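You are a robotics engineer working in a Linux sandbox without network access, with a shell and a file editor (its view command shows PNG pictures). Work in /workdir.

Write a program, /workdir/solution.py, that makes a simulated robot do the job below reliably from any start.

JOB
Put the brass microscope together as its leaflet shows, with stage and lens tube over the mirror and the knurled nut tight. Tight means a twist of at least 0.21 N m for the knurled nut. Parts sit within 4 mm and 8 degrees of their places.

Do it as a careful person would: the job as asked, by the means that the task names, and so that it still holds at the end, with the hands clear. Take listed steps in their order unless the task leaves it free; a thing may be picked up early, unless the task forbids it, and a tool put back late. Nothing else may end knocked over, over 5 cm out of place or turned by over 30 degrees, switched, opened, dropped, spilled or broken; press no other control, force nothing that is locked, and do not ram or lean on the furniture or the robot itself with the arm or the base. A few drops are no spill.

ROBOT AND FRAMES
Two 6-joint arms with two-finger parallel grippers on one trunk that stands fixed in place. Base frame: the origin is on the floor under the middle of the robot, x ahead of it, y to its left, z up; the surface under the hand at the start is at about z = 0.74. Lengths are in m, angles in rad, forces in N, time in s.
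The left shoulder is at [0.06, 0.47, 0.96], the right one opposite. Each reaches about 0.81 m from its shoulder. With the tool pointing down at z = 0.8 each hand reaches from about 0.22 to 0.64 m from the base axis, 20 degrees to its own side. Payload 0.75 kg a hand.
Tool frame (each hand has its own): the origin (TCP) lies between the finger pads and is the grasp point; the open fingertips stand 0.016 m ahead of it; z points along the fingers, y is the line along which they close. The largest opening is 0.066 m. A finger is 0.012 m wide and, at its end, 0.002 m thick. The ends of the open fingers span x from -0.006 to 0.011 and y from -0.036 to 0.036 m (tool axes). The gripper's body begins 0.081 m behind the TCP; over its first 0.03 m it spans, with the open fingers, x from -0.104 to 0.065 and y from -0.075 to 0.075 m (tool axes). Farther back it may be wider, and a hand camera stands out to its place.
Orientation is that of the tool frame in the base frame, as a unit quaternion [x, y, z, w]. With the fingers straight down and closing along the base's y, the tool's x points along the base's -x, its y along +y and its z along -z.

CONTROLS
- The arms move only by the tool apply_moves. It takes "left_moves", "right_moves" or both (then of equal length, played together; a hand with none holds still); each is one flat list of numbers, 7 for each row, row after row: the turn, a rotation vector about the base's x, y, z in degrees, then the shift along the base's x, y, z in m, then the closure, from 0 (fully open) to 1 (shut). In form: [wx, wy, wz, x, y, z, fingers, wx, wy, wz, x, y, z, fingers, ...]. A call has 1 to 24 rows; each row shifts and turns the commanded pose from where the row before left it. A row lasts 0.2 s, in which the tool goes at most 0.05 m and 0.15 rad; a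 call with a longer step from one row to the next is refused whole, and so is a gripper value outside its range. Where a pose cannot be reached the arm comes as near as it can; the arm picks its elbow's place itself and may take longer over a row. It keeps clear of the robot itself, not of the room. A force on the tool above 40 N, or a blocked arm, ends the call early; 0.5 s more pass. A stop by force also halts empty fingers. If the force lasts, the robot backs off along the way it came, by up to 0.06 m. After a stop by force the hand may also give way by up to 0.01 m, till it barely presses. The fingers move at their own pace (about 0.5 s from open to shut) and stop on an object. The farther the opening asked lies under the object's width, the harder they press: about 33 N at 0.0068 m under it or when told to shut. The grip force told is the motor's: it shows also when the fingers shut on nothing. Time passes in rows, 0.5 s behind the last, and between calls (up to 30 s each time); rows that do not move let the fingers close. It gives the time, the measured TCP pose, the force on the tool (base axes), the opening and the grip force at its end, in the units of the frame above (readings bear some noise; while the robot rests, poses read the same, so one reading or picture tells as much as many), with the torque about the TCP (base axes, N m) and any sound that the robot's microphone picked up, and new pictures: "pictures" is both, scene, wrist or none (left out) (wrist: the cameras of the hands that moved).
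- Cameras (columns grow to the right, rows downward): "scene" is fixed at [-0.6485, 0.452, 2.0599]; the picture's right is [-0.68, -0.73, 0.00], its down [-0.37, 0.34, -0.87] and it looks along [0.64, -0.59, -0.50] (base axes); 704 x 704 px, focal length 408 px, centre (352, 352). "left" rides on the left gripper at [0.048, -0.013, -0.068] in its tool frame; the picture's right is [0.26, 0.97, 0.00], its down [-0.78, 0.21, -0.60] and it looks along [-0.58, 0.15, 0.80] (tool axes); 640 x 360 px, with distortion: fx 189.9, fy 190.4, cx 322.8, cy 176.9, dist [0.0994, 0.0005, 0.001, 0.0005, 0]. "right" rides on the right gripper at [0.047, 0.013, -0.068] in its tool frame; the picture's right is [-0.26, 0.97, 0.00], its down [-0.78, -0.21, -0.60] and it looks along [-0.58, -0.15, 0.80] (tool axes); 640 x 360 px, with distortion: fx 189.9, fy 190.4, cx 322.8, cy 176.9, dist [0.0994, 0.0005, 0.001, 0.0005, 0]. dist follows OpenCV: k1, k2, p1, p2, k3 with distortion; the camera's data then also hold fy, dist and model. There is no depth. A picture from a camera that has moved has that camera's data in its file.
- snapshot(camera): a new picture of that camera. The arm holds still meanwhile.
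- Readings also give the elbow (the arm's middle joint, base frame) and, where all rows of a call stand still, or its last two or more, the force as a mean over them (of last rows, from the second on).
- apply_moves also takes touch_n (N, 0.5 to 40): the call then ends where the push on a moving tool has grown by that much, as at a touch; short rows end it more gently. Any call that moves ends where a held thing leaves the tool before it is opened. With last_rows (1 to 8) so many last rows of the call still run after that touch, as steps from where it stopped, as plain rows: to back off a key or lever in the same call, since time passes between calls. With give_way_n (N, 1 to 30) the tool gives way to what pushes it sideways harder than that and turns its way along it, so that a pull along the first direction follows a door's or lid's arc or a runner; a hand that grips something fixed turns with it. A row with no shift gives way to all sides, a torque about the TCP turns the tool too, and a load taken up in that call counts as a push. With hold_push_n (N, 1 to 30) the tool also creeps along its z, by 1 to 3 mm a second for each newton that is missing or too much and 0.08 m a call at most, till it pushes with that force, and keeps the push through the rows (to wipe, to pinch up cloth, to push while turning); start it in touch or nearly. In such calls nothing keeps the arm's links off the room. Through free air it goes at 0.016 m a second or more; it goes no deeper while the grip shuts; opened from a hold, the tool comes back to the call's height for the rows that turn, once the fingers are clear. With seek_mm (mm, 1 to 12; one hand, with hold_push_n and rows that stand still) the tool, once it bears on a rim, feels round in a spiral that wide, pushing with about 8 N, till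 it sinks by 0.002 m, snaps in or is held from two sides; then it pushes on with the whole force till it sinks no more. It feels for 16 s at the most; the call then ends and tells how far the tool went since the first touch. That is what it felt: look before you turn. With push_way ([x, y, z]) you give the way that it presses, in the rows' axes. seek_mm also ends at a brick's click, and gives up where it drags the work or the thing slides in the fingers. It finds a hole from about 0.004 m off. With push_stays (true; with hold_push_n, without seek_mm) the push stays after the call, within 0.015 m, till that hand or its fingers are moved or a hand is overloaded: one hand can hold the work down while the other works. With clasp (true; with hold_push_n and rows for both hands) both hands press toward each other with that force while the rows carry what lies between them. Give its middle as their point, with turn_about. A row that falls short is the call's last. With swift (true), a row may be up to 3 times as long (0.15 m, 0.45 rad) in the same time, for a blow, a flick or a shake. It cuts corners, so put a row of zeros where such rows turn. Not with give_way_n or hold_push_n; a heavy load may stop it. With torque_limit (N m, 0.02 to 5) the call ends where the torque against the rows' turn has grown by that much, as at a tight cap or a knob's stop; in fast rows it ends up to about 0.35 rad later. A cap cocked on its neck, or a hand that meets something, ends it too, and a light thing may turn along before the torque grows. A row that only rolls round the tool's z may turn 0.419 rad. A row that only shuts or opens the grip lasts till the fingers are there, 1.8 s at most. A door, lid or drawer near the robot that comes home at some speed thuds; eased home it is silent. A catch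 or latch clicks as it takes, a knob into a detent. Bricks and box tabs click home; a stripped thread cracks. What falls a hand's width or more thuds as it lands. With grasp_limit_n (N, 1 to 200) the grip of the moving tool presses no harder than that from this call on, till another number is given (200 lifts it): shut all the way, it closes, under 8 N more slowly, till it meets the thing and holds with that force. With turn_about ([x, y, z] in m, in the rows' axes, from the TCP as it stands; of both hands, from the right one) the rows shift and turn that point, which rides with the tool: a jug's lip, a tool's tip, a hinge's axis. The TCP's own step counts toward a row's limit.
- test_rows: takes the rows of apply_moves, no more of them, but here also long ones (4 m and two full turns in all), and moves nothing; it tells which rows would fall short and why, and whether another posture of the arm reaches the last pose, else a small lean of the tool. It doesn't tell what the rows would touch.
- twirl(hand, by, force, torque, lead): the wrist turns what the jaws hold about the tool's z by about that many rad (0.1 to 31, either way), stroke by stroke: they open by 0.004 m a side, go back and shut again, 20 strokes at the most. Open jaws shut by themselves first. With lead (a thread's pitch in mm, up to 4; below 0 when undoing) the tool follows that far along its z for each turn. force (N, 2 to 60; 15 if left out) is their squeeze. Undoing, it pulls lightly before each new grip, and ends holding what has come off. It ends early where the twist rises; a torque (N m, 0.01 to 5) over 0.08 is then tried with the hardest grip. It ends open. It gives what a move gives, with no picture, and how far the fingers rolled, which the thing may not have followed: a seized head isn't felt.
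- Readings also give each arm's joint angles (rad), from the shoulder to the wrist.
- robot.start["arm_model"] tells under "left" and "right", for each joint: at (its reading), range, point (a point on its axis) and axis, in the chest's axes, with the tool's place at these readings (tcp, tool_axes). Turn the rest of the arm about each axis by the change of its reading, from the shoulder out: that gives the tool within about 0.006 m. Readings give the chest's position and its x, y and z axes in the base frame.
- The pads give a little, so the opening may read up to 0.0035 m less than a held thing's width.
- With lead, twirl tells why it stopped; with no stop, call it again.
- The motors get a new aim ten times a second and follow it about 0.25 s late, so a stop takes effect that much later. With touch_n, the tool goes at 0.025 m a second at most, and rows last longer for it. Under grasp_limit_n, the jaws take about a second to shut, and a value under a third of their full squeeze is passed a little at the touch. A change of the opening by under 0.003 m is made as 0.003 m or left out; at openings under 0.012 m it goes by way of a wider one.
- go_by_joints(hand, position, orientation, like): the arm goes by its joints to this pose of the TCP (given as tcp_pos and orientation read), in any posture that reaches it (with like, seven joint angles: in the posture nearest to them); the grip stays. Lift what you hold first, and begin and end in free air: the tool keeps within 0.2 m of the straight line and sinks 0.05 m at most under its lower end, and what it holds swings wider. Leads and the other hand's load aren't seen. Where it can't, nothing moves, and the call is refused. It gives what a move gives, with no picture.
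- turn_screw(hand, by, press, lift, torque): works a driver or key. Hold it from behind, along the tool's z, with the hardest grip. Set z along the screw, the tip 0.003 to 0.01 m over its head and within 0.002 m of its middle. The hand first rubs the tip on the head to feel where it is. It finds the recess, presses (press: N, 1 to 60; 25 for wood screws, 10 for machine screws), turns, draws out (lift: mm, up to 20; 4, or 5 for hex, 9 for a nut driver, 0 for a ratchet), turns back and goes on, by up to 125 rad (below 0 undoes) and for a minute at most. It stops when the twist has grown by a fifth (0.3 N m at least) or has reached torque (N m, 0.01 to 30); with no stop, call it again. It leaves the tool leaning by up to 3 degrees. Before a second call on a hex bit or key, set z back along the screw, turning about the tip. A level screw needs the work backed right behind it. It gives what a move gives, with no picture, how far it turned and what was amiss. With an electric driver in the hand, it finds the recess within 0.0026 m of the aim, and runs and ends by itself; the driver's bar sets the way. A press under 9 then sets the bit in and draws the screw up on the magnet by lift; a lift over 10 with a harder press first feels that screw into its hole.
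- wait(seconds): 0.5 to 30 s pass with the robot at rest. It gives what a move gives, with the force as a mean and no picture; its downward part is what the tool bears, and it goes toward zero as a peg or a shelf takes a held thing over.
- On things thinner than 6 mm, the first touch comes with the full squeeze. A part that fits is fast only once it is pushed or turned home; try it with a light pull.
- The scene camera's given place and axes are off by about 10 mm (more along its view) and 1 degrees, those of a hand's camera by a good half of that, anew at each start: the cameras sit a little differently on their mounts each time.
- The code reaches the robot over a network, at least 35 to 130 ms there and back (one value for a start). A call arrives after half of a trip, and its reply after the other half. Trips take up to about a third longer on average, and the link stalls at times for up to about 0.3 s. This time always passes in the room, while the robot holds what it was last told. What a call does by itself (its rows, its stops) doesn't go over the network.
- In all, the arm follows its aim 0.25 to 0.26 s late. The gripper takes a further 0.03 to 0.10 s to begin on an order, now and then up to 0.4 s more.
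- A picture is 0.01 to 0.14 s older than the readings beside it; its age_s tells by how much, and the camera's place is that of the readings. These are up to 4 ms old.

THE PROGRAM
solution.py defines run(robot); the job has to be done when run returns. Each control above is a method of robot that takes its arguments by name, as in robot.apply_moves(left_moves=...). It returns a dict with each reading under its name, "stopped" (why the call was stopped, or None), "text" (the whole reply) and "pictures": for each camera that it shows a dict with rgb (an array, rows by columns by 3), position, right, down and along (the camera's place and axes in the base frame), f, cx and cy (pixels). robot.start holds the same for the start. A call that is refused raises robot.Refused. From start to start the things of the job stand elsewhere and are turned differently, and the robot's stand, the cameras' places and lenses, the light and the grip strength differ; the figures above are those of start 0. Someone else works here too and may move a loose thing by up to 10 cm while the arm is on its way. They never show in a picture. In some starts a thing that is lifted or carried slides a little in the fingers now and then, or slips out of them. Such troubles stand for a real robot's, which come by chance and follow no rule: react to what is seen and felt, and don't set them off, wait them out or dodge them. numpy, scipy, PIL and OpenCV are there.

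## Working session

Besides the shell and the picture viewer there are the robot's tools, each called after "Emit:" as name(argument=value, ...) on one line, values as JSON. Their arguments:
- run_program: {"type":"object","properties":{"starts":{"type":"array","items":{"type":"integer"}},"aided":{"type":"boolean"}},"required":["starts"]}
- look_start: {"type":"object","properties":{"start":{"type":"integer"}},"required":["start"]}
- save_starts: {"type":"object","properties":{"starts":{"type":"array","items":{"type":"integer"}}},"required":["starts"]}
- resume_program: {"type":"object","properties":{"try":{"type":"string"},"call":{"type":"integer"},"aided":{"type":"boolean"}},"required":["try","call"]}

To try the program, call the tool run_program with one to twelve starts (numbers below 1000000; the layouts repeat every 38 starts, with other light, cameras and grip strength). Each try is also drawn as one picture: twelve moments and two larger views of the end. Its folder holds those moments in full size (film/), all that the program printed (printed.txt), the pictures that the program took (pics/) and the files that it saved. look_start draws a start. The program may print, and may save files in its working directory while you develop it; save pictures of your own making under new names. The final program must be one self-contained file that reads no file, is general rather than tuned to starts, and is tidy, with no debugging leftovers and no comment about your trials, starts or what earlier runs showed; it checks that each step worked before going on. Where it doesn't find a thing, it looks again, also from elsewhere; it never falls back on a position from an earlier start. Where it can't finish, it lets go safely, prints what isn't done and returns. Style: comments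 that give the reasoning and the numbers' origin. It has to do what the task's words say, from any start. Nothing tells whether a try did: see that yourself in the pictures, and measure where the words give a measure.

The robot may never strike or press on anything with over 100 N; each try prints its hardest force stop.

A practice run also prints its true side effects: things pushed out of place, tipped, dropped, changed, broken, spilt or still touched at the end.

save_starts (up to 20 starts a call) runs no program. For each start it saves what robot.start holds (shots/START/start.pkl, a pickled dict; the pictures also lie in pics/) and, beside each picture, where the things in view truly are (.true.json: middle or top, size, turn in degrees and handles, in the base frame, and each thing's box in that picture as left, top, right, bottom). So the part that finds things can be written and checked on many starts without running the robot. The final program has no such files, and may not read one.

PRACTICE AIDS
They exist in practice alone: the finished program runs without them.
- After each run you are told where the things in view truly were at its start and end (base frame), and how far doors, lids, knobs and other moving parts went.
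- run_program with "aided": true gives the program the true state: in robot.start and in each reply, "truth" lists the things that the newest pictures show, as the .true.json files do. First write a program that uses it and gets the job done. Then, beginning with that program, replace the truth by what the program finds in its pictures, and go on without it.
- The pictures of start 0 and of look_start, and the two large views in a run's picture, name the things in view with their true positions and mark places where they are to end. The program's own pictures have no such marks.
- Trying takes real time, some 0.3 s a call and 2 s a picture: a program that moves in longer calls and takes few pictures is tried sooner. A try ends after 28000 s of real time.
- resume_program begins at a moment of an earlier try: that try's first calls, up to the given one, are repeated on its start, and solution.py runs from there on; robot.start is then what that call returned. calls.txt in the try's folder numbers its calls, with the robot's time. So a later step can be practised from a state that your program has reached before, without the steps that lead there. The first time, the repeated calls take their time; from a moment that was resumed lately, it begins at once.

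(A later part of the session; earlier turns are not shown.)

```bash
cd /workdir && cat src/g_hand.py
```

```text
# ------------------------------------------------------------------ moving
class Trouble(Exception):
    """A step didn't work out; `names` are the things whose places are now in doubt."""

    def __init__(self, what, *names):
        super().__init__(what)
        self.names = names


class Hopeless(Exception):
    """Trying again won't help."""


class Hand:
    """Moves one arm to true poses.

    The joints are soft (about 0.3 N for each millimetre at the tool) and have
    friction, so the command has to lead the tool. Quick moves leave an error of
    several millimetres. Near things the hand goes in short steps, each of which
    takes out most of the last one's error; that holds it to about a millimetre."""
    GAIN = 0.7
    MOST_LEAD = np.array([4 * DEG] * 3 + [12 * MM, 12 * MM, 18 * MM])  # some 5 N on anything in the way
    STIFFNESS = np.array([75, 170, 150, 65, 100, 25])  # N m per rad, from the forces read at a known lead
    HOIST = 1.5 * DEG  # the shoulder's friction: it needs this much more lead to rise than to sink

    def __init__(self, rig, side):
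        self.rig, self.belief, self.side, self.arm = rig, rig.belief, side, ARMS[side]
        self.command = None
        self.astray = False  # a row fell short, so the robot's commanded pose isn't known
        self.rising = False
        self.low = False  # the fingers, or what they hold, may be next to something
        self.lag = 0.0  # how far the tool trails its command when it sinks freely
        self.closure = 0.0
        self.holds = None
        self.tried = []  # the parts and grips with which a move went wrong

    def read(self, reply):
        # The TCP's position is told more finely than the joints are.
        self.reading = self.arm.tool(np.delete(reply[self.side + "_joint angles"], 2))
        self.reading[:3, 3] = reply[self.side + "_tcp_pos"]
        self.joints = self.arm.joints(self.reading)
        self.gap = reply[self.side + "_finger_gap"]
        self.twist = self.reading[:3, 2] @ reply[self.side + "_ft_torque"]
        self.belief.set_joints(self.side, self.joints)
        if self.command is None or reply.get("stopped"):
            self.command, self.rising, self.astray = self.reading, False, False
        elif any(key.startswith(self.side) and "reach" in key for key in reply):
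            self.command, self.astray = self.reading, True

    @property
    def place(self):
        return self.belief.place(self.side)

    def joints_for(self, tool):
        """What the motors read when the tool truly has this pose."""
        return self.arm.joints(tool @ inv(self.belief.local[self.side])) - self.belief.offset[self.side]

    def roll_angle(self, joints):
        """The last joint's angle, clockwise as seen from the wrist."""
        return self.arm.signs[5] * joints[5]

    def hoisted(self, joints, part):
        return self.arm.tool(joints - np.multiply.outer(part, [0, self.HOIST, 0, 0, 0, 0]))

    def play(self, commands, rest=0, picture=False, **options):
        """Send commanded poses as rows, then `rest` rows that stand still."""
        commands = [*commands, *[commands[-1] if len(commands) else self.command] * rest]
        for first in range(0, len(commands), 24):
            tools = np.array([self.command, *self.arm.within_reach(np.array(commands[first:first + 24]))])
            rows = difference(tools[:-1], tools[1:]) / np.repeat([DEG, 1], 3)
            rows = np.c_[rows, np.full(len(rows), self.closure)]
            self.command = tools[-1]
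            shows = "wrist" if picture and first + 24 >= len(commands) else "none"
            reply = self.rig.call("apply_moves", **{self.side + "_moves": rows.ravel().tolist()}, pictures=shows, **options)
            if reply["stopped"] or self.astray:
                break
        if self.holds and self.gap < min(hold.width for hold in PARTS[self.holds].holds) - 5 * MM:
            raise Trouble(f"the {self.holds} slipped out of the fingers", self.holds)
        if reply["stopped"] and "torque_limit" not in options:
            raise Trouble(f"the {self.side} hand was stopped: {reply['stopped']}")
        return reply

    def regain(self):
        """Give the robot a commanded pose that is known again; only for free air."""
        self.rig.call("go_by_joints", hand=self.side, position=self.reading[:3, 3].tolist(),
                      orientation=Rotation.from_matrix(self.reading[:3, :3]).as_quat().tolist(),
                      like=np.insert(self.joints, 2, 0).tolist())
        self.rising = self.astray = False

    def follow(self, way, pace=0.035):
        """Go quickly through these closely spaced joint positions, `pace` metres a row."""
        if self.astray:
            self.regain()
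        steps = difference(self.arm.tool(way[:-1]), self.arm.tool(way[1:]))
        # A row may turn by 0.15 rad; the move starts and ends gently.
        rows = np.r_[0, np.cumsum(np.maximum(norm(steps[:, 3:]) / pace, norm(steps[:, :3]) / 0.115))]
        speed = np.r_[0.25, 0.6, np.ones(int(rows[-1])), 0.6, 0.25]
        marks = np.r_[0, np.cumsum(speed)] / speed.sum() * rows[-1]
        aims = np.array([np.interp(marks, rows, angles) for angles in way.T]).T
        # The present lead fades on the way, and the shoulder gets its own wherever it has to rise.
        lead = difference(self.arm.tool(aims[0]), self.command)
        commands, hoist = [], 0.0
        for number, (before, aim) in enumerate(zip(aims, aims[1:]), 1):
            hoist = np.clip(hoist + np.clip((before[1] - aim[1]) / DEG, -0.34, 0.34), 0, 1)
            commands.append(moved(self.hoisted(aim, hoist), lead * max(0, 1 - number / 4)))
        self.rising, self.lag = hoist > 0.5, 0.0
        self.play(commands, rest=2)
        if self.astray:
            raise Trouble(f"the {self.side} arm didn't reach a pose on its way")

    def step(self, aim, onward, gain=GAIN, most_lead=MOST_LEAD, push=None):
        """Move the command on from one true pose to the next, and towards `aim` by a part of the error there.

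        With `push`, the height isn't steered: the command lies that much lower than free sinking needs."""
        aim, onward = self.joints_for(np.array([aim, onward]))
        before, self.low = self.reading, True
        lead = difference(self.hoisted(aim, self.rising), self.command) + gain * difference(before, self.arm.tool(aim))
        goal = self.arm.tool(onward)
        climb = (goal - before)[2, 3]
        self.rising = push is None and climb > (-1.5 * MM if self.rising else 4 * MM)
        lead = np.clip(lead, -most_lead, most_lead)
        if push is not None:
            lead[5] = -climb - self.lag - push
        self.play(straight(self.command, moved(self.hoisted(onward, self.rising), lead), 5 * MM, 1.5 * DEG)[1:])
        if push is None and (before - self.reading)[2, 3] > 2.5 * MM:
            self.lag += 0.6 * ((self.reading - self.command)[2, 3] - self.lag)

    def steer(self, goal, tolerance=1.2 * MM, point=(0, 0, 0), stride=10 * MM, tries=8, **options):
        """Straight to a true pose nearby, till `point` of the tool's frame is within `tolerance` sideways."""
        way = straight(self.place, goal, stride, 10 * DEG)
        for aim, onward in zip(way, way[1:]):
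            self.step(aim, onward, **options)
        for _ in range(tries):
            off = apply(goal, point) - apply(self.place, point)
            # Friction in the shoulder makes the height the least exact, and the hardest to win back.
            if max(norm(off[:2]), -off[2] / 1.5, off[2] / 3.5, norm(difference(self.place, goal)[:3]) / 12) < tolerance:
                break
            self.step(goal, goal, **options)
        return apply(self.place, point) - apply(goal, point)

    def rise(self, height):
        """Straight up, slowly at first while the fingers may still be next to something."""
        start = self.place
        marks = [0, *np.arange(5 * MM, min(height, 20 * MM), 7 * MM), *np.arange(30 * MM, height, 20 * MM), height]
        for low, high in zip(marks, marks[1:]):
            self.step(raised(start, low), raised(start, high))
        for _ in range(4):
            if (self.place - start)[2, 3] > height - 5 * MM:
                break
            self.step(raised(start, height), raised(start, height))
        self.low = False

    def drag(self, goal, force):
        """Pull something heavy up to 30 mm towards a true pose; each joint leads by its share of the force."""
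        way = straight(self.place, goal, 5 * MM, 1.5 * DEG)[:7]
        pull = force * (goal - self.place)[:3, 3] / norm((goal - self.place)[:3, 3])
        lead = difference(self.reading, self.command)
        commands = [self.command]
        for tool, joints in zip(way, self.joints_for(way)):
            torques = self.arm.slopes(joints)[3:].T @ tool[:3, :3].T @ pull
            commands += [*straight(commands[-1], moved(self.arm.tool(joints + torques / self.STIFFNESS), lead), 8 * MM)[1:]]
        self.play(commands[1:], rest=1)
        self.play(straight(self.command, moved(self.reading, lead), 10 * MM)[1:])

    def roll(self, angle, per_row=0.3, **options):
        """Turn about the tool's own axis."""
        angles = np.linspace(0, angle, 2 + int(abs(angle) / per_row))[1:]
        return self.play(self.command @ about(2, angles), **options)

    def set_gap(self, gap, **options):
        self.closure = float(np.clip(1 - gap / FULL_GAP, 0, 1))
        self.play([], rest=2, **options)

    def shut(self, force):
        self.set_gap(0, grasp_limit_n=force)
        self.play([], rest=3)


class Rig:
    """The robot, and what is believed about it and the parts."""

    def __init__(self, robot):
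        self.robot = robot
        self.belief = Belief()
        self.hands = {side: Hand(self, side) for side in SIDES}
        for hand in self.hands.values():
            hand.read(robot.start)

    def call(self, name, **arguments):
        try:
            reply = getattr(self.robot, name)(**arguments)
        except self.robot.Refused as refusal:
            raise Trouble(f"a move was refused ({refusal})") from None
        for hand in self.hands.values():
            hand.read(reply)
        return reply

    def picture(self, hand):
        view = View(hand.play([], rest=1, picture=True)["pictures"][hand.side])
        view.side, view.joints, view.gap = hand.side, hand.joints, round(hand.gap / MM)
        return view
```

```bash
cd /workdir && cat src/j_sight.py src/d_parts.py
```

```text
# ------------------------------------------------------------------ looking about
def in_pads(local, turn, move):
    """The covariance of a held part that shifts between the pads; the deviations go by the tool's axes."""
    change = carry_change(inv(local) @ shift(*FINGERTIP - (0, 0, 9 * MM)))
    return change @ spread(np.multiply(turn, DEG), np.multiply(move, MM)) @ change.T


def on_level(place, turn, move, tilt=0.1 * DEG, rise=0.3 * MM):
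    """The covariance of a thing that rests on something level."""
    axes = carry_change(pose(place[:3, :3].T))
    return axes @ spread((tilt, tilt, turn), (move, move, rise)) @ axes.T


def resting(name, place):
    """The nearest pose in which a thing rests on the table."""
    part = PARTS[name]
    rests = np.array(part.rests)
    if part.round:
        rests = np.array([rest @ about(2, np.arctan2(*rest[2, 1::-1]) - np.arctan2(*place[2, 1::-1])) for rest in rests])
    rest = rests[np.argmax(rests[:, 2, :3] @ place[2, :3])]
    return pose(rot(z=heading(place @ inv(rest))) @ rest[:3, :3], np.r_[place[:2, 3], rest[2, 3]])


class Sight(Rig):
    """Takes the hands about the table, and keeps the belief in step with their pictures."""
    # The share of a thing's outline that has to show: it is mostly 0.7 to 0.9 at its place, and under 0.5 elsewhere.
    GOOD = 0.55
    MIDDLE = np.array([0.48, 0.04, TABLE])  # of what both hands can reach

    def __init__(self, robot):
        super().__init__(robot)
        self.clutter, self.table = np.zeros((0, 3)), np.ones(CELLS, bool)
        self.doubted = set()  # things that may no longer be where they are believed to be
        self.confirmed = set()  # things that didn't show in a picture, but were then found where they were
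        self.misses = collections.Counter()  # how many views in a row have failed to show each thing
        self.random = np.random.default_rng(0)

    def places(self):
        return {name: self.belief.place(name) for name in self.belief.things()}

    def scene(self):
        return Scene(self.hands, self.places(), self.clutter, self.table)

    def travel(self, hand, tool, gap=None):
        goal = hand.joints_for(tool)
        if hand.arm.room(goal) < -0.08:
            raise Trouble(f"the {hand.side} hand can't reach that far")
        carried = hand.holds and (hand.holds, self.belief.local[hand.holds])
        way = self.scene().way(hand, goal, max(hand.gap, gap or 0), carried)
        if gap:
            hand.closure = max(0, 1 - gap / FULL_GAP)
        hand.follow(way, 0.025 if carried else 0.04)

    def park(self, hand):
        """High up in front of its own shoulder, clear of the work and of the other arm."""
        tool = pose(aimed(0, np.pi), hand.arm.shoulder * (1, 0.95, 1) + (0.22, 0, 0.06))
        if norm((hand.place - tool)[:3, 3]) > 0.05:
            self.travel(hand, tool)

    def go(self, hand, tool, gap=None):
        for other in self.hands.values():
            if other is not hand:
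                self.park(other)
        self.travel(hand, tool, gap)

    def stand(self, name, place, turn=3 * DEG, move=4 * MM):
        """Believe that a thing rests on the table at about this place."""
        place = resting(name, place)
        self.belief.add(name, None, place, np.zeros((6, 6)))
        self.belief.loosen(name, on_level(place, turn, move))

    def fit_at(self, view, name, places, covariance, held=False):
        """Look for a thing's edges in a view, with everything at about these places."""
        from_room = inv(view.camera)
        others = [(PARTS[other].solids, from_room @ place) for other, place in places.items() if other != name]
        view.hidden = np.zeros_like(view.fingers) if held else view.fingers
        if held:
            others.append((fingers(view.gap), view.tool))

        def on_table(rays):
            rays = rays @ from_room[:3, :3]
            far = (TABLE - view.camera[2, 3]) / np.minimum(rays[:, 2:], -1e-3)
            return (far[:, 0] < 1) & self.table[cells_of(view.camera[:3, 3] + far * rays)]

        return Fit(view, PARTS[name].solids, from_room @ places[name], covariance, others, on_table)

    def fit(self, view, name, extra=np.zeros((6, 6))):
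        """Look for a thing's edges near where it is believed to be."""
        camera = view.side + " camera"
        view.camera = self.belief.place(camera)
        covariance = 1.5 * self.belief.doubt(camera, name) + spread(0.3 * DEG, 0.5 * MM) + extra
        return self.fit_at(view, name, self.places(), covariance, self.belief.parent[name] == view.side)

    def take_in(self, view, name, fit):
        # What the model's own errors leave open, more so along the line of sight.
        sight = inv(fit.place)[:3, 3]
        noise = spread(0.25 * DEG, 0.15 * MM)
        noise[3:, 3:] += np.outer(sight, sight) * 0.003 ** 2
        self.belief.measure(view.side + " camera", name, fit.information, fit.pull, noise)

    def frame(self, view):
        """Note where a view's camera was, and what the fingers hide in it."""
        view.camera = self.belief.place(view.side + " camera")
        view.tool = inv(self.belief.local[view.side + " camera"])
        view.hidden = view.fingers = cv2.dilate(view.cover(fingers(view.gap), view.tool), np.ones((7, 7), np.uint8))

    def register(self, view, wanted=()):
        """Correct the belief by the things in a view, and tell which of them showed."""
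        belief, shown = self.belief, []
        self.frame(view)
        for name in belief.things():
            if {name, belief.parent[name]} & self.doubted:
                continue
            fit = self.fit(view, name)
            if belief.parent[name] == view.side:
                # From so near, the picture tells a small tilt worse than the way of taking hold did.
                slide = in_pads(belief.local[name], (2, 12, 3), (4, 1, 4))
                free = self.fit(view, name, slide)
                if free.score > max(self.GOOD, fit.score + 0.06):
                    belief.loosen(name, slide)
                    fit = self.fit(view, name)
            elif name in wanted and (fit.score < 0.7 or fit.surprise > 25):
                nudge = spread(np.array([2, 2, 8]) * DEG, np.array([6, 6, 3]) * MM)
                if self.fit(view, name, nudge).score > max(self.GOOD, fit.score) + 0.07:
                    belief.loosen(name, nudge)
                    fit = self.fit(view, name)
            # A small piece of an outline can match a wrong edge.
            if fit.score > self.GOOD and fit.count > min(150, max(25, 0.25 * fit.whole)):
                self.take_in(view, name, fit)
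                shown.append(name)
                self.misses[name] = 0
            elif fit.score < 0.4 and fit.count > max(40, 0.4 * fit.whole):
                self.misses[name] += 1
        self.frame(view)
        return shown

    def review(self, views):
        """Go through earlier views again, with what is known now."""
        for view in views:
            self.belief.set_joints(view.side, view.joints)
            self.register(view)
        for hand in self.hands.values():
            self.belief.set_joints(hand.side, hand.joints)

    def look(self, hand, *wanted):
        """Take a picture, in which the wanted things have to be where they are believed to be."""
        shown = self.register(self.picture(hand), wanted)
        missing = [name for name in wanted if name not in shown and name not in self.confirmed]
        if missing:
            raise Trouble(f"the {missing[0]} isn't where it was", *missing)

    def mind_misses(self, most):
        gone = [name for name, count in self.misses.items() if count >= most]
        self.misses.subtract({name: self.misses[name] for name in gone})
        if gone:
            raise Trouble(f"the {gone[0]} no longer shows where it was", *gone)

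    def viewpoints(self, hand, target, count):
        """Tool poses from which the camera looks at a point, and which differ as much as they can."""
        around, roll, away, height = self.random.uniform((0, 0, 0.03, 0.27), (7, 7, 0.24, 0.32), (3000, 4)).T
        eyes = np.c_[target[0] + away * np.cos(around), target[1] + away * np.sin(around), TABLE + height]
        cameras = about(2, around) @ about(1, np.pi + np.arctan2(away, height)) @ about(2, roll)
        cameras[:, :3, 3] = eyes
        tools = cameras @ inv(mount(hand.side))
        joints = hand.joints_for(tools)
        fine = ((hand.arm.room(joints) > 0.15) & (np.abs(joints[:, 3]) < 0.9) & (np.abs(joints[:, 5]) < 2.3)
                & (lean_of(tools) < 42 * DEG) & (eyes[:, 0] > 0.17) & (tools[:, 2, 3] > 0.95))
        if not len(self.clutter):
            # Till the table is mapped, keep to this side of the post: the leaflet stands behind it.
            fine &= eyes[:, 0] < (self.belief.place("foot")[0, 3] + 0.03 if self.belief.things() else 0.4)
        tools, marks = tools[fine], np.c_[eyes, 0.04 * joints][fine]
        scene, chosen = self.scene(), []
        apart = 1 + norm(marks - marks.sum(0) / max(1, len(marks)))
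        while len(chosen) < count and apart.max(initial=0) > 0:
            number = apart.argmax()
            if scene.clearance(hand, hand.joints_for(tools[number]), FULL_GAP) > 18 * MM:
                chosen.append(tools[number])
                apart = np.minimum(apart, norm(marks - marks[number]))
            apart[number] = 0
        return sorted(chosen, key=lambda tool: hand.joints_for(tool)[5])

    def tour(self, hand, target, count):
        """Pictures of a point from several sides."""
        views = []
        for tool in self.viewpoints(hand, target, count):
            self.go(hand, tool, FULL_GAP)
            views.append(self.picture(hand))
            self.register(views[-1])
        return views

    def spot_foot(self, view):
        """Find the foot in one view of a hand whose error is still unknown; that takes out most of the error."""
        foot, belief = PARTS["foot"], self.belief
        self.frame(view)
        colours = Colours([view], self.MIDDLE, 0.3, 0.06)
        fits = [self.fit_at(view, "foot", {"foot": place}, on_level(place, 7 * DEG, 5 * MM, 3 * DEG, 8 * MM))
                for place in colours.likeliest(foot, list(colours.on_table(foot, foot.rests[0], self.table)), 6)]
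        fit = max((fit for fit in fits if fit.count > max(120, 0.3 * fit.whole)), key=lambda fit: fit.score, default=None)
        if fit is None or fit.score < self.GOOD + 0.05:
            return False
        if "foot" not in belief.things():
            self.stand("foot", view.camera @ fit.place, 10 * DEG, 40 * MM)
        for _ in range(2):
            belief.know(view.side + " camera", "foot", fit.place, 1.5 * DEG, 3 * MM)
        return "foot" in self.register(view)

    def calibrate(self, hand):
        """Views of the foot from several sides, after a first one that shows it well."""
        for tool in [None, *self.viewpoints(hand, self.MIDDLE, 4), *self.viewpoints(hand, self.MIDDLE, 6)]:
            if tool is not None:
                self.go(hand, tool, FULL_GAP)
            view = self.picture(hand)
            if self.spot_foot(view):
                return [view, *self.tour(hand, apply(self.belief.place("foot"), (0.04, 0, 0)), 4)]
        raise Trouble(f"the {hand.side} camera doesn't find the microscope's foot")

    def with_load(self, name, place):
        """Where everything is if this thing, with what it carries, is at this place."""
        places = self.places()
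        for other in places:
            if self.belief.parent[other] == name:
                places[other] = place @ self.belief.local[other]
        return {**places, name: place}

    def match(self, views, name, place):
        """The pose near this one that suits the views, and the share of the outline that shows in the better ones."""
        points = apply(place, PARTS[name].inside)
        sizes = []
        for view in views:
            view.hidden = view.fingers
            sizes.append(max(0, pixels_of(view, points)[1].mean() - 0.5) / norm(view.camera[:3, 3] - points[0]))
        views = [views[number] for number in np.argsort(sizes)[::-1][:7] if sizes[number] > 0]
        # Only what rests on the table is known to stand level.
        free = points[:, 2].min() > TABLE + 6 * MM
        for turn, move in ((7 * DEG, 3 * MM), (1.5 * DEG, 1.2 * MM)):
            covariance = on_level(place, turn, move, turn / 3 if free else 0.5 * DEG, move if free else 0.8 * MM)
            fits = [(view, self.fit_at(view, name, self.with_load(name, place), covariance)) for view in views]
            fits = sorted((each for each in fits if each[1].count > 25), key=lambda each: -each[1].score)
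            fits = fits[:max(2, (2 * len(fits) + 2) // 3)]
            score = np.mean([fit.score for _, fit in fits]) if len(fits) > 1 else 0
            if score < self.GOOD - 0.1:
                break
            place = changed(place, np.median([fit.step for _, fit in fits], 0))
            place = place if free else resting(name, place)
        return score, place

    def candidates(self, colours, name, table, count):
        """Where a part may be: on the table, in the block, and if it was found before, also where it
        was, on the way to its seat, or lying."""
        part, places = PARTS[name], self.places()
        # A part hides up to 8 cm of the table round its middle.
        open_cells = ndimage.distance_transform_edt(~ndimage.binary_fill_holes(table)) * CELL < 0.08
        open_cells[[0, -1]] = open_cells[:, [0, -1]] = False
        for other in set(places) - self.doubted - {name}:
            cloud = apply(places[other], PARTS[other].points)
            open_cells &= distance_map(cloud[cloud[:, 2] < TABLE + 10 * MM]) > 6 * MM
        found = colours.likeliest(part, list(colours.on_table(part, part.rests[0], open_cells)), count)
        if name == "block":
            # Its colour tells little about where its ends are, and which is which.
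            found = [place @ shift(x) @ turn for place in found[:count // 3] for x in np.arange(-4, 5) * 16 * MM for turn in TURNS[::12]]
        if name == "mirror" and "block" in places:
            found += list(places["block"] @ PEG_HOLE @ TURNS)
        if name in places:
            found.append(places[name])
        if name in places and name in ORDER:
            seat = places["foot"] @ part.seat
            heights = np.arange(-8 * MM, part.travel, CELL)
            found += list(seat @ TURNS) if name == "mirror" else colours.likeliest(part, [raised(seat, z) for z in heights], 3)
            found += colours.likeliest(part, [place for rest in part.rests[1:] for place in colours.on_table(part, rest, open_cells)], 2 * count)
        return found

    def overlap(self, name, place):
        """How much of a thing at this place would lie inside one that is known."""
        points, most = apply(place, PARTS[name].inside), 0
        for other in set(self.belief.things()) - self.doubted - {name}:
            local = apply(inv(self.belief.place(other)), points)
            # Only above the table can one part sit in another's hole.
            inside = PARTS[other].stuff_at(local) >= 0 if points[:, 2].min() > TABLE + 6 * MM else PARTS[other].body.distance(local) < 0
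            most = max(most, inside.mean() * (self.belief.parent[other] != name))
        return most

    def search(self, views, colours, names, table):
        """Find these things in the views; returns the ones that are still missing.

        The clearest finds count first. They rule out false ones, and show where the mirror may stand."""
        missing = set(names)
        for count, least in ((4, self.GOOD + 0.15), (4, self.GOOD + 0.1), (10, self.GOOD + 0.05)):
            found = [(*self.match(views, name, place), name) for name in PARTS if name in missing
                     for place in self.candidates(colours, name, table, count)]
            for score, place, name in sorted(found, key=lambda each: -each[0]):
                if score > 0.45: print('    cand', count, name, f'{score:.2f}', place[:3, 3] * 1000, place[2, :3], round(heading(place) / DEG), round(self.overlap(name, place), 2)) #DBG
                if name in missing and score > least and self.overlap(name, place) < 0.25:
                    missing.remove(name)
                    self.doubted.discard(name)
                    self.settle(name, place)
        return missing

    def settle(self, name, place):
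        """Believe that a thing is where it was just found."""
        belief = self.belief
        if name in belief.things() and norm(difference(belief.place(name), place)[3:]) < 4 * MM:
            self.confirmed.add(name)
        if apply(place, PARTS[name].inside)[:, 2].min() < TABLE + 6 * MM:
            self.stand(name, place, 2 * DEG, 2 * MM)
            return
        base = "foot" if norm((inv(belief.place("foot") @ PARTS[name].seat) @ place)[:2, 3]) < 15 * MM else "block"
        belief.add(name, base, inv(belief.place(base)) @ place, np.zeros((6, 6)))
        belief.loosen(name, spread(2 * DEG, 1.5 * MM))

    def survey(self):
        """Find the kit and map the table."""
        views = []
        for hand, aside in zip(self.hands.values(), ((0, 0.18, 0), (0, -0.23, 0))):
            views += self.calibrate(hand)
            views += self.tour(hand, apply(self.belief.place("foot"), (0.07, 0, 0)) + aside, 3)
        for attempt in range(4):
            self.review(views)
            colours = Colours(views, self.MIDDLE, 0.44, 0.07)
            missing = self.search(views, colours, set(PARTS) - set(self.belief.things()), map_table(views, self.places())[0])
            if not missing:
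                break
            # Someone may have moved a thing meanwhile, so the oldest views make way for new ones.
            views = views[len(views) // 2:]
            for hand, side in zip(self.hands.values(), (1, -1)):
                views += self.tour(hand, self.MIDDLE + (0.1 * (-1) ** attempt, 0.2 * side, 0), 5)
        self.review(views)
        self.table, self.clutter = map_table(views, self.places())
        if missing - {"block"}:
            raise Trouble(f"the {' and the '.join(sorted(missing))} can't be found")

    def find_again(self):
        """Look round the doubted things' last places, and then farther afield."""
        for x, y in ((0, 0), (0, 0), (0, 0), (-0.1, 0.15), (-0.1, -0.15), (0.1, 0.15), (0.1, -0.15)):
            first = next(name for name in PARTS if name in self.doubted)
            middle = np.r_[self.belief.place(first)[:2, 3] + (x, y), TABLE]
            hands = sorted((hand for hand in self.hands.values() if not hand.holds), key=lambda hand: norm(hand.arm.shoulder - middle))
            # What is out of reach is looked at from nearer by.
            views = []
            for hand, target in ((hand, middle + part * (self.MIDDLE - (0.1, 0, 0) - middle)) for part in (0, 0.3, 0.6) for hand in hands):
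                if len(views) < 4:
                    views += self.tour(hand, target, 6 - len(views))
            colours = Colours(views, middle, 0.24, 0.22)
            # What the foot or the block carries can be found only after it.
            for names in ({"foot", "block"}, set(ORDER)):
                if "foot" not in self.doubted or "foot" in names:
                    self.search(views, colours, names & self.doubted, self.table)
                    self.review(views)
            if not self.doubted:
                return
        raise Hopeless(f"the {' and the '.join(sorted(self.doubted))} can't be found")


# ------------------------------------------------------------------ the kit
# All sizes are in mm and were measured in pictures of the parts. A part's frame
# is the one it has in the microscope: z up, x from the post towards the mirror,
# the origin at its lowest level.
TABLE = 0.74
OPTICAL_AXIS = 60.0  # from the post


class Hold:
    """A way to pinch a part: the point between the pads, `depth` behind the fingertips, and the opening there.

    sides: the headings that the tool's x may have in the part's frame. A hold that
    isn't firm will do for moving the part about, but not for fitting it."""

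    def __init__(self, pinch, depth, width, sides=(0,), firm=True):
        self.pinch, self.depth, self.width = np.multiply(pinch, MM), depth * MM, width * MM
        self.sides, self.firm = np.multiply(sides, DEG), firm


class Part:
    """A thing's shape, the ways to hold it and its place in the microscope.

    seat: where its origin ends in the foot's frame. base: the part that takes it.
    travel: how far it goes down to the seat from where it may first touch, and
    from where it fits snugly."""

    def __init__(self, solids, holds=(), seat=(0, 0, 0), base="foot", travel=(0, 0), round=False):
        self.solids, self.body, self.holds, self.round = solids, Body(solids), holds, round
        self.seat, self.base = pose(at=np.multiply(seat, MM)), base
        self.travel, self.snug = np.multiply(travel, MM)
        points = np.vstack([solid.hull.skin(4 * MM) for solid in solids])
        self.points = points[np.unique(np.rint(points / (5 * MM)), axis=0, return_index=True)[1]]
        self.height = points[:, 2].max()
        # For finding it in pictures: points inside, with their materials, and points close round it.
        points = np.random.default_rng(0).uniform(points.min(0) - 9 * MM, points.max(0) + 9 * MM, (20000, 3))
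        stuff = self.stuff_at(points)
        solid = np.isin(stuff, (BRASS, BLACK, STEEL, RED))
        self.inside, self.stuff = points[solid][:120], stuff[solid][:120]
        self.around = points[np.abs(self.body.distance(points) - 7 * MM) < 2 * MM][:200]
        self.outward = self.around - self.points[norm(self.around[:, None] - self.points).argmin(1)]
        self.colour = max((BRASS, BLACK, RED), key=list(self.stuff).count)
        self.rests = self.ways_to_rest(points[solid].mean(0))

    def stuff_at(self, points):
        return np.max([np.where(solid.contains(points), solid.stuff, -1) for solid in self.solids], 0)

    def ways_to_rest(self, centre):
        """Its poses on the table: upright first, then on every other side that has the centre of mass over it."""
        hull, rests = Hull(self.body.corners), [shift(z=TABLE)]
        for plane in hull.planes[np.argsort(-hull.planes @ np.r_[centre, 1])]:
            up = -plane[:3]
            alike = [abs(rest[2, 2] - up[2]) < 0.2 if self.round else rest[2, :3] @ up > 0.9 for rest in rests]
            if hull.contains(centre + up * (plane @ np.r_[centre, 1])) and not any(alike):
                turn = rot(y=-np.arccos(np.clip(up[2], -1, 1))) @ rot(z=-np.arctan2(up[1], up[0]))
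                rests.append(pose(turn, (0, 0, TABLE - plane[3])))
        return rests


def on_swivel(points):
    """The mirror's disc leans by 40 degrees about an axis 32.6 mm above the peg's end."""
    return points @ rot(y=40 * DEG).T + (0, 0, 32.6)


PARTS = {
    "foot": Part([
        Solid(BLACK, slab((-24.1, 22.7), (-49.7, 49.7), 16.9, 4.2, 8, 5.3)),
        *[Solid(BLACK, slab((12.7, 110.3), y, 18.9, 8, 8.8, 5.9)) for y in ((27.2, 50), (-50, -27.2))],
        Solid(BLACK, box((51.2, 68.8), (-30, 30), (0, 4.8))),
        Solid(BRASS, drum(17.8, 4.8, 19.5, OPTICAL_AXIS), drum(6.8, 5.8, 19.5, OPTICAL_AXIS)),
        Solid(BRASS, drum(35.8, 18.9, 20.8)),
        Solid(BRASS, drum(23, 20.8, 60.1)),
        Solid(BRASS, drum(33.5, 60.1, 63.4)),
        Solid(STEEL, np.vstack([square(11.9, 63.4, 130.7), square(7.5, 131.2, 132.6)])),
        Solid(STEEL, lathe((7.5, 132.6), (7.5, 147.7), (5.9, 148.5))),
    ], [Hold((0, 0, 78), 10, 11.9, (0, 90, 180, 270))]),
    "block": Part([
        Solid(RED, box((-85, 85), (-30, 30), (0, 33.5))),
        *[Solid(SHADE, drum(d, 32.5, 33.6, x)) for d, x in ((10, 56), (19.8, 0), (24.9, -55))],
    ]),
    "mirror": Part([
        Solid(BRASS, drum(6.5, 0, 14)),
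        Solid(BRASS, box((-5.7, 5.7), (-19.3, 19.3), (14, 15.6))),
        *[Solid(BRASS, box((-5.7, 5.7), (side * 17.3, side * 19.3), (15.6, 38.4))) for side in (1, -1)],
        Solid(BRASS, on_swivel(drum(33, -2, 2))),
        Solid(ANY, on_swivel(drum(30, 0, 2.2))),
    ], [Hold((0, 0, 30), 11, 38.5, (0, 180))], seat=(OPTICAL_AXIS, 0, 6), travel=(13.5, 13.5)),
    "stage": Part([
        Solid(BLACK, square(25.5, 0, 17.9), square(12.3, 0, 17.9)),
        Solid(BLACK, box((12.75, 24.1), (-13, 13), (0, 4.4))),
        Solid(BLACK, box((24.1, 92), (-35, 35), (0, 4.5)), drum(15.3, 0, 4.5, OPTICAL_AXIS)),
        *[Solid(STEEL, box((35.4, 74.1), (side * 21.6, side * 26.5), (4.5, 5.6))) for side in (1, -1)],
    ], [Hold((0, 0, 14), 7.5, 25.5, (90, 270)), Hold((1, 0, 11), 9, 25.5, (0, 180), firm=False),
        Hold((0, 0, 15), 6.5, 36, (45, 135, 225, 315), firm=False)], seat=(0, 0, 63.7), travel=(84.8, 67.5)),
    "column": Part([
        Solid(BRASS, drum(24.8, 0, 34.3), drum(17.2, 0, 34.3)),
    ], [Hold((0, 0, 20), 11, 24.8)], seat=(0, 0, 81.7), travel=(66.8, 49.5), round=True),
    "arm": Part([
        Solid(BRASS, square(25.5, 0, 17.7), square(12.3, 0, 17.7)),
        Solid(BRASS, box((12.75, 44.5), (-6.6, 6.6), (2.6, 14.9))),
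        Solid(BRASS, drum(33.8, 0, 24, OPTICAL_AXIS), drum(23.9, 0, 24, OPTICAL_AXIS)),
    ], [Hold((1, 0, 11), 9, 25.5, (0, 180)),
        Hold((OPTICAL_AXIS, 0, 14), 10, 33.8, (0, 25, 50, 130, 155, 180, 205, 230, 310, 335), firm=False)],
        seat=(0, 0, 115.8), travel=(32.7, 15.4)),
    # The nut's seat is where it meets the thread.
    "nut": Part([
        Solid(BRASS, drum(29.6, 4.3, 15), drum(7.9, 4.3, 15)),
        Solid(BRASS, drum(16, 0, 4.3), drum(7.9, 0, 4.3)),
    ], [Hold((0, 0, 11), 6.5, 29.6)], seat=(0, 0, 141), travel=(7.5, 7.5), round=True),
    "tube": Part([
        Solid(STEEL, drum(12.2, 0, 16.1)),
        Solid(BRASS, lathe((16.7, 16.1), (23.4, 19.9), (23.4, 56.4))),
        Solid(BLACK, drum(33, 56.4, 60.8)),
        Solid(BRASS, drum(23.4, 60.8, 111), drum(18.8, 81, 111)),
    ], [Hold((0, 0, 90), 12, 23.4)], seat=(OPTICAL_AXIS, 0, 83.4), base="arm", travel=(56.4, 36.5), round=True),
    "eyepiece": Part([
        Solid(STEEL, drum(17.6, 0, 20.6)),
        Solid(BLACK, drum(26.3, 20.6, 32.3)),
        Solid(STEEL, drum(9.9, 31.3, 32.4)),
    ], [Hold((0, 0, 27), 8, 26.3)], seat=(OPTICAL_AXIS, 0, 173.8), base="tube", travel=(20.6, 20.6), round=True),
}
PEG_HOLE = shift(56 * MM, 0, 20 * MM)  # where the mirror stands in the block
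THREAD = 7.5 * MM  # how far the nut is screwed down
ORDER = ("mirror", "stage", "column", "arm", "nut", "tube", "eyepiece")  # the leaflet's
```

```bash
cd /workdir && cat src/h_plan.py
```

```text
# ------------------------------------------------------------------ planning
CELL = 4 * MM
CORNER = np.array([0.12, -0.52])  # of the part of the table that the hands can reach
CELLS = np.array([190, 280])
TURNS = about(2, np.arange(24) * 15 * DEG)
HOVER = 45 * MM  # over a thing before it is taken, and after it is left
ABOVE_ENTRY = 25 * MM
SPARE = 16 * MM  # the fingers open this much wider than a part
# Costs are in units of about one radian of lean.
EXTRA_MOVE, IN_THE_WAY = 2.5, 4.0


def cells_of(points):
    """The index of each point's cell in a map of the table."""
    index = np.clip(np.rint((points[..., :2] - CORNER) / CELL), 0, CELLS - 1).astype(int)
    return index[..., 0], index[..., 1]


def distance_map(points):
    empty = np.ones(CELLS, bool)
    empty[cells_of(points)] = False
    return ndimage.distance_transform_edt(empty) * CELL if len(points) else np.ones(CELLS)


def aimed(lean, heading):
    """The tool pointing down with its x to this heading, the wrist leaning that way."""
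    return rot(z=heading) @ rot(y=lean) @ rot(x=np.pi)


def lean_of(tools):
    return np.arccos(np.clip(-tools[..., 2, 2], -1, 1))


class Grip:
    """The tool's pose in a part's frame, and the opening there."""

    def __init__(self, tool, width, firm=True):
        self.tool, self.width, self.firm = tool, width, firm


@functools.lru_cache
def grips(name):
    """The grips at which only the pads touch the part."""
    part = PARTS[name]
    every = [Grip(pose(aimed(lean * DEG, side), hold.pinch) @ shift(*(0, 0, hold.depth) - FINGERTIP), hold.width, hold.firm)
             for hold in part.holds for side in hold.sides for lean in range(-135, 140, 5)]
    return [grip for grip in every if PALM.distance(part.points, grip.tool).min() > 3 * MM
            and jaws(round(grip.width / MM)).distance(part.points, grip.tool).min() > -1.5 * MM]


# The nut is turned with the tool's own axis on the screw, and the fingertips 6 mm above the nut's underside.
TURNING_GRIP = Grip(pose(aimed(0, 0), (0, 0, 6 * MM + FINGERTIP[2])), PARTS["nut"].holds[0].width)


class Stop:
    """One end of a move: the part's place, the hand's way down to it, and the loose parts in that way."""

    def __init__(self, cost=np.inf, place=None, sweep=(), blockers=()):
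        self.cost, self.place, self.sweep, self.blockers = cost, place, list(sweep), set(blockers)


class Move:
    """One hand takes a thing by `grip` and leaves it on the "table", in the "block" or at its "seat"."""

    def __init__(self, name, hand, grip, start, end, onto):
        self.name, self.hand, self.grip, self.start, self.end, self.onto = name, hand, grip, start, end, onto
        self.cost = start.cost + end.cost
        self.blockers, self.sweep = start.blockers | end.blockers, start.sweep + end.sweep


def cost_of(choice):
    return choice.cost


class Scene:
    """The things at given places, for trying moves out.

    clutter: points on everything that isn't part of the kit. table: the map of the
    cells that are known to be bare table or to lie under a part."""

    def __init__(self, hands, places, clutter, table):
        self.hands, self.places, self.clutter, self.table = hands, places, clutter, table
        self.clouds = {name: apply(place, PARTS[name].points) for name, place in places.items()}
        self.loose = {name for name in ORDER if name in places and self.clouds[name][:, 2].min() < TABLE + 3 * MM}
        self.clouds["clutter"] = clutter

    def but(self, **places):
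        return Scene(self.hands, {**self.places, **places}, self.clutter, self.table)

    def at_turn_of(self, name):
        return self.but(**{other: self.seat_of(other) for other in ORDER[:ORDER.index(name)]})

    def seat_of(self, name):
        return self.places["foot"] @ PARTS[name].seat

    def seated(self, name):
        """By the job's 4 mm and 8 degrees. Only the mirror has room to be off by a little; the others are in or out."""
        if not {name, "foot"} <= set(self.places) or any(hand.holds == name for hand in self.hands.values()):
            return False
        off = difference(self.seat_of(name), self.places[name])
        if name == "nut":
            off[5] -= np.clip(off[5], -THREAD, 0)
        turn = np.arccos(min(1, self.places[name][2, 2])) if PARTS[name].round else norm(off[:3])
        # Till the nut is tight the arm droops, and sizes are known to about a millimetre.
        return norm(off[3:]) < 4.5 * MM and turn < (6 if name == "mirror" else 8) * DEG

    def lift_for(self, name):
        """How far a thing has to go straight up from where it is to be free."""
        if name == "foot":
            return 2 * HOVER
        off = (self.places[name] - self.seat_of(name))[:3, 3]
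        return max(HOVER, PARTS[name].travel + ABOVE_ENTRY - off[2]) if norm(off[:2]) < 8 * MM < off[2] + 0.02 else HOVER

    def gaps(self, body, place, skip=()):
        """The distance to the table and to each thing nearby."""
        gaps = {"table": apply(place, body.corners)[:, 2].min() - TABLE}
        middle = apply(place, body.middle)
        for name, cloud in self.clouds.items():
            if name not in skip:
                offset = cloud - middle
                near = cloud[np.einsum("ij,ij->i", offset, offset) < (body.radius + 20 * MM) ** 2]
                if len(near):
                    gaps[name] = body.distance(near, place).min()
        return gaps

    def bodies(self, hand, joints, gap):
        """The arm's bodies with their places, and the least distance that each should keep."""
        frames = hand.arm.frames(joints + hand.belief.offset[hand.side])
        return [(PALM, frames[-1], 7 * MM), (jaws(round(gap / MM)), frames[-1], 1.5 * MM), (FOREARM, frames[3], 7 * MM)]

    def clearance(self, hand, joints, gap, carried=None):
        """The least distance that the arm, and a part (name, pose in the tool) with it, keep from anything."""
        bodies = [(body, place) for body, place, _ in self.bodies(hand, joints, gap)]
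        if carried:
            bodies.append((PARTS[carried[0]].body, bodies[0][1] @ carried[1]))
        return min(min(self.gaps(body, place, carried[:1] if carried else ()).values()) for body, place in bodies)

    def way(self, hand, goal, gap, carried=None):
        """Joint positions that lead to `goal`: up, across and down, no higher than it takes."""
        ends = np.array([hand.joints, goal])
        wanted = min(20 * MM, *[self.clearance(hand, end, gap, carried) - 2 * MM for end in ends])
        heights = hand.arm.tool(ends)[:, 2, 3]
        best = (-np.inf, None)
        # An empty hand crosses above the tallest loose part, in case one has been moved.
        far = norm(np.diff(hand.arm.tool(ends)[:, :2, 3], axis=0))[0] > 0.03
        lowest = max(heights.max(), TABLE + 0.15 * (far and not carried))
        levels = np.arange(lowest, max(1.12, lowest + 0.01), 0.03)
        for level in levels if far and heights.min() < TABLE + 0.2 else [0, *levels]:
            up, down = (hand.arm.lifted(end, np.linspace(0, max(0, level - z), 6)) for end, z in zip(ends, heights))
            corners = np.vstack([up, down[::-1]])
            way = np.vstack([np.linspace(a, b, 2 + int(np.abs(b - a).max() / 0.02)) for a, b in zip(corners, corners[1:])])
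            # About every 2 cm that the palm's farthest corner goes.
            steps = difference(hand.arm.tool(way[:-1]), hand.arm.tool(way[1:]))
            gone = np.cumsum(norm(steps[:, 3:]) + 0.15 * norm(steps[:, :3])) // 0.02
            least = np.inf
            for joints in way[1:][np.diff(gone, prepend=0) > 0]:
                least = min(least, self.clearance(hand, joints, gap, carried))
                if least < best[0]:
                    break
            if least > best[0]:
                best = (least, way)
            if least >= wanted:
                break
        if best[0] < min(wanted, 3 * MM) - 3 * MM:
            raise Trouble(f"the {hand.side} hand has no free way")
        return best[1]

    def strain(self, hand, tools, rise):
        """The cost of tool poses that are reached from `rise` above; infinite beyond the arm's reach."""
        joints = hand.joints_for(np.stack([tools, raised(tools, rise)]))
        room = hand.arm.room(joints).min(0)
        wrist = tools[..., :3, 3] - Arm.HAND * tools[..., :3, 2]
        # The palm would lie on the table, or the wrist come near the robot's mast.
        cramped = (wrist[..., 2] < TABLE + 0.1) | (norm(wrist[..., :2]) < 0.2)
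        # A leaning wrist gives way under a push. Of the two ways to lean, the camera sees more from below.
        cost = lean_of(tools) ** 2 + 0.3 * np.maximum(0, tools[..., 2, 0]) + 0.04 * np.abs(joints[0, ..., 5])
        return np.where((room > 0.02) & ~cramped, cost + 3 * np.maximum(0, 0.3 - room), np.inf)

    def check(self, hand, name, grip, place, rise, cost):
        """The stop with the part at this place, if no more than loose parts are in the way."""
        part, sweep, hit = PARTS[name], [], set()
        for height in np.linspace(0, rise, 2 + int(rise / 0.05)):
            joints = hand.joints_for(raised(place @ grip.tool, height))
            for body, at, margin in self.bodies(hand, joints, grip.width + SPARE):
                gaps = self.gaps(body, at, [name])
                # The fingertips may brush the table, and whatever the part itself rests on.
                brush = 3.5 * MM * (margin < 2 * MM)
                hit |= {other for other, gap in gaps.items() if gap < margin - brush * (other not in self.loose)}
                sweep.append((body, at))
                if hit - self.loose:
                    return Stop()
            if not np.allclose(place[:3, 2:], self.places[name][:3, 2:], atol=2 * MM):
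                gaps = self.gaps(part.body, raised(place, height), [name])
                hit |= {other for other in self.loose if gaps.get(other, 1) < 8 * MM}
                sweep.append((part.body, raised(place, height)))
        return Stop(cost + IN_THE_WAY * len(hit) + (0 if grip.firm else 0.5), place, sweep, hit)

    def stop(self, hand, name, grip, place, rise):
        """The best stop at this place; a round part may be taken from any side."""
        places = place @ TURNS if PARTS[name].round else place[None]
        # One mishap may be chance; after that, other grips get their turn.
        mishaps = sum(part == name and other.tool[:3, 2] @ grip.tool[:3, 2] > 0.93 for part, other in hand.tried)
        costs, best = self.strain(hand, places @ grip.tool, rise) + 0.4 * max(0, mishaps - 1), Stop()
        for number in np.argsort(costs):
            if costs[number] >= best.cost:
                break
            best = min(best, self.check(hand, name, grip, places[number], rise, costs[number]), key=cost_of)
        return best

    def takes(self, name):
        """Each hand and grip that can take the part, with the stop there."""
        for hand in self.hands.values():
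            if hand.holds == name:
                yield hand, Grip(inv(hand.belief.local[name]), hand.gap), Stop(0, self.places[name])
                return
        for hand in self.hands.values():
            for grip in grips(name):
                stop = self.stop(hand, name, grip, self.places[name], self.lift_for(name))
                if stop.cost < np.inf:
                    yield hand, grip, stop

    def fitting(self, hand, name, grip):
        """The stop at the part's seat."""
        return self.stop(hand, name, grip, self.seat_of(name), PARTS[name].travel + ABOVE_ENTRY) if grip.firm else Stop()

    def spots(self, name):
        """Places where the part can be left for a while: the poses, what they are on and their costs."""
        part = PARTS[name]
        spots = []
        if name == "mirror":
            spots += [(self.seat_of(name) @ turn, "seat", 0.5) for turn in TURNS]
            if "block" in self.places:
                spots += [(self.places["block"] @ PEG_HOLE @ turn, "block", 0.0) for turn in TURNS]
        taken = distance_map(np.vstack([cloud for other, cloud in self.clouds.items() if other != name]))
        room = np.minimum(taken, ndimage.distance_transform_edt(self.table) * CELL)
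        grid = CORNER + CELL * np.stack(np.meshgrid(*[np.arange(0, n, 7) for n in CELLS]), -1).reshape(-1, 2)
        grid = grid[room[cells_of(grid)] > 28 * MM]
        tilt = np.arccos(np.clip(self.places[name][2, 2], -1, 1))
        for rest in part.rests if name != "mirror" else []:
            # A part is only laid on its side as a step from upside down towards upright.
            if rest[2, 2] < 0.99 and np.arccos(rest[2, 2]) > tilt - 20 * DEG:
                continue
            for turn in TURNS[:1] if part.round and rest[2, 2] > 0.99 else TURNS[::2]:
                base = turn @ rest
                base[:2, 3] -= apply(base, part.holds[0].pinch)[:2]
                outline = apply(base, part.points[::1 + len(part.points) // 40])[:, :2]
                free = room[cells_of(grid[:, None] + outline)].min(1)
                to_work = norm(grid - apply(self.places["foot"], (0.04, 0, 0))[:2])
                costs = (30 * np.maximum(0, 35 * MM - free) + norm(grid - self.places[name][:2, 3])
                         + 100 * part.height * np.maximum(0, 0.17 - to_work))
                spots += [(shift(*at) @ base, "table", cost) for at, cost in zip(grid[free > 16 * MM], costs[free > 16 * MM])]
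        return spots

    def relay(self, name, takes, keep_clear=(), later=None):
        """The best move to a spot from which the part can go on to its seat in the `later` scene; None if there is none."""
        part, spots, later = PARTS[name], self.spots(name), later or self.at_turn_of(name)
        if not spots or not takes:
            return None
        places, own = np.array([spot[0] for spot in spots]), np.array([spot[2] for spot in spots])
        spins = TURNS[::2] if part.round else TURNS[:1]
        fits = [(hand, grip, later.fitting(hand, name, grip)) for hand in self.hands.values() for grip in grips(name)]
        legs = (self, takes), (later, [each for each in fits if each[2].cost < np.inf])
        costs = [np.array([self.strain(hand, places[:, None] @ (spins @ grip.tool), HOVER).min(1) + stop.cost
                           for hand, grip, stop in ends]).reshape(-1, len(spots)) for _, ends in legs]
        # Without a next move in sight, it helps to bring the part nearer to upright, and to between the hands.
        aimless = 12 + 6 * np.arccos(np.clip(places[:, 2, 2], -1, 1)) + 5 * norm(places[:, :2, 3] - (0.33, 0))
        hopes = own + costs[0].min(0) + np.minimum(costs[1].min(0, initial=np.inf), aimless)
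        best, least, tried = None, np.inf, 0
        for spot in np.argsort(hopes):
            if hopes[spot] >= least - 0.05 or tried > 80:
                break
            points = apply(places[spot], part.points)
            if any(body.distance(points, at).min() < 20 * MM for body, at in keep_clear):
                continue
            tried += 1
            now, onward = (min((Move(name, hand, grip, stop, scene.stop(hand, name, grip, places[spot], HOVER), spots[spot][1])
                                for hand, grip, stop in (ends[number] for number in np.argsort(cost[:, spot])[:6])),
                               key=cost_of, default=Stop()) for (scene, ends), cost in zip(legs, costs))
            total = own[spot] + now.cost + min(onward.cost, aimless[spot])
            if total < least:
                best, least = now, total
        if best:
            best.cost = least + EXTRA_MOVE
        return best

    def plan(self, name):
        """The first move of the cheapest way to bring a part to its seat, or None."""
        takes = list(self.takes(name))
        best = min((Move(name, hand, grip, stop, self.fitting(hand, name, grip), "seat") for hand, grip, stop in takes),
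                   key=cost_of, default=Stop())
        if best.cost > EXTRA_MOVE + 0.5:
            best = min(best, self.relay(name, takes) or best, key=cost_of)
        return best if best.cost < np.inf else None

    def unblocked(self, move, keep_clear=(), depth=3):
        """The move itself, or first the one that takes a loose part out of its way."""
        if move is None or not move.blockers:
            return move
        if depth == 0:
            return None
        keep_clear = [*keep_clear, *move.sweep]
        after = self.but(**{move.name: move.end.place})
        moves = [self.relay(name, list(self.takes(name)), keep_clear, after.at_turn_of(name)) for name in sorted(move.blockers)]
        best = min(filter(None, moves), key=lambda each: (len(each.blockers), each.cost), default=None)
        return self.unblocked(best, keep_clear, depth - 1)

    def with_foresight(self, move):
        """The move itself, or first the one that fetches a part which it would put out of reach."""
        after = self.but(**{move.name: move.end.place})
        for name in sorted(self.loose - {move.name} - move.blockers):
            if not any(after.takes(name)):
                early = self.unblocked(self.relay(name, list(self.takes(name)), move.sweep, after.at_turn_of(name)), move.sweep)
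                if early:
                    return early
        return self.unblocked(move)

    def turning_room(self, hand, foot):
        """A hand's joint room, with the tool upright over the post of a foot at these places."""
        tools = foot[..., None, :, :] @ PARTS["nut"].seat @ TURNS[::6] @ TURNING_GRIP.tool
        return hand.arm.room(hand.joints_for(raised(tools, 0.03))).max(-1)

    def slipping(self, goals):
        """For each place and each grip on the post, the cost of the pull that friction alone has to carry.

        That is about as much as the pads can hold on steel, so they had better push with their faces."""
        by = (goals - self.places["foot"])[..., None, :3, 3]
        along = np.array([self.places["foot"][:3, :3] @ grip.tool[:3, 1] for grip in grips("foot")])
        return 80 * np.maximum(0, norm(np.cross(by, along)) - 0.45 * norm(by))

    def slide(self, goal):
        """The best way to slide the foot to this place by its post."""
        start, best, every = self.places["foot"], Stop(), grips("foot")
        way = straight(start, goal, 0.02, 12 * DEG)
        for hand in self.hands.values():
            costs = self.strain(hand, way[[0, -1], None] @ np.array([grip.tool for grip in every]), 2 * HOVER).sum(0)
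            costs += self.slipping(goal)
            for number in np.argsort(costs)[:6]:
                if costs[number] < best.cost:
                    stops = [self.check(hand, "foot", every[number], place, 2 * HOVER, 0) for place in way]
                    if all(stop.cost < np.inf for stop in stops):
                        blockers = set().union(*[stop.blockers for stop in stops])
                        end = Stop(costs[number] + IN_THE_WAY * len(blockers), goal, sum([stop.sweep for stop in stops], []), blockers)
                        best = min(best, Move("foot", hand, every[number], Stop(0, start), end, "table"), key=cost_of)
        return best

    def plan_foot(self):
        """Where the foot should stand: the move that slides it there, or None if it stands well.

        Far from both shoulders the tool can't stand upright over the post, as the nut needs it to."""
        start = self.places["foot"]
        steps = np.arange(-10, 11) * 0.02
        # The grip on the post can only turn the foot while it slides.
        goals = np.array([moved(start, np.array([0, 0, turn * DEG, x, y, 0])) for x in steps for y in steps
                          for turn in (0, -15, 15, -30, 30) if abs(turn) * 3 * MM <= np.hypot(x, y)])
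        room = np.max([self.turning_room(hand, goals) for hand in self.hands.values()], 0)
        goals, room = goals[room > 0.17], room[room > 0.17]
        whole = difference(np.broadcast_to(start, goals.shape), goals)
        outline = PARTS["foot"].points[PARTS["foot"].points[:, 2] < 12 * MM][::4]
        ways = np.stack([apply(moved(start, by * part), outline) for by in whole for part in np.linspace(0.2, 1, 5)])
        swept = cells_of(ways.reshape(len(goals), -1, 3))
        costs = 6 * norm(whole[:, 3:]) + 0.5 * np.abs(whole[:, 2]) + 8 * np.maximum(0, 0.3 - room)
        costs += np.where(norm(whole) > 1e-6, EXTRA_MOVE / 2 + np.where(self.table[swept].all(1), 0, np.inf), 0)
        in_the_way = np.zeros(len(goals))
        for name, cloud in self.clouds.items():
            if name in self.loose or name in ("block", "clutter"):
                distances = distance_map(cloud)
                limit = min(12 * MM, distances[cells_of(apply(start, outline))].min() - 1 * MM)
                in_the_way += np.where(distances[swept].min(1) < limit, IN_THE_WAY if name in self.loose else np.inf, 0)
        tools = start @ np.array([grip.tool for grip in grips("foot")])
        taking = np.min([self.strain(hand, tools, 2 * HOVER) for hand in self.hands.values()], 0)
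        sliding = np.where(norm(whole) > 1e-6, (self.slipping(goals) + 1.5 * taking).min(1), 0)
        hopes = costs + in_the_way + sliding + self.mirror_hopes(goals)
        best, least = None, np.inf
        for number in np.argsort(hopes)[:25]:
            if hopes[number] >= least - 0.3:
                break
            move = self.slide(goals[number]) if norm(whole[number]) > 1e-6 else Stop(0)
            total = costs[number] + move.cost
            if total < least:
                # Parts that are in the foot's way will have been moved by then.
                mirror = self.but(foot=goals[number], **{name: shift(z=-1) for name in move.blockers}).plan("mirror")
                total += mirror.cost if mirror else 50
            if total < least:
                best, least = move, total
        if best is None:
            raise Trouble("there is no place for the foot where a hand can turn the nut")
        return best if isinstance(best, Move) else None

    def mirror_hopes(self, feet):
        """Roughly what the mirror's move costs for a foot at each of these places."""
        seats, hopes = feet @ PARTS["mirror"].seat, np.full(len(feet), EXTRA_MOVE + 2.0)
        for hand in self.hands.values():
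            for grip in grips("mirror"):
                # Only a wrist that leans away from the post clears it.
                if grip.tool[0, 2] < -0.17:
                    taking = self.strain(hand, self.places["mirror"] @ grip.tool, HOVER)
                    hopes = np.minimum(hopes, taking + self.strain(hand, seats @ grip.tool, HOVER))
        return hopes
```

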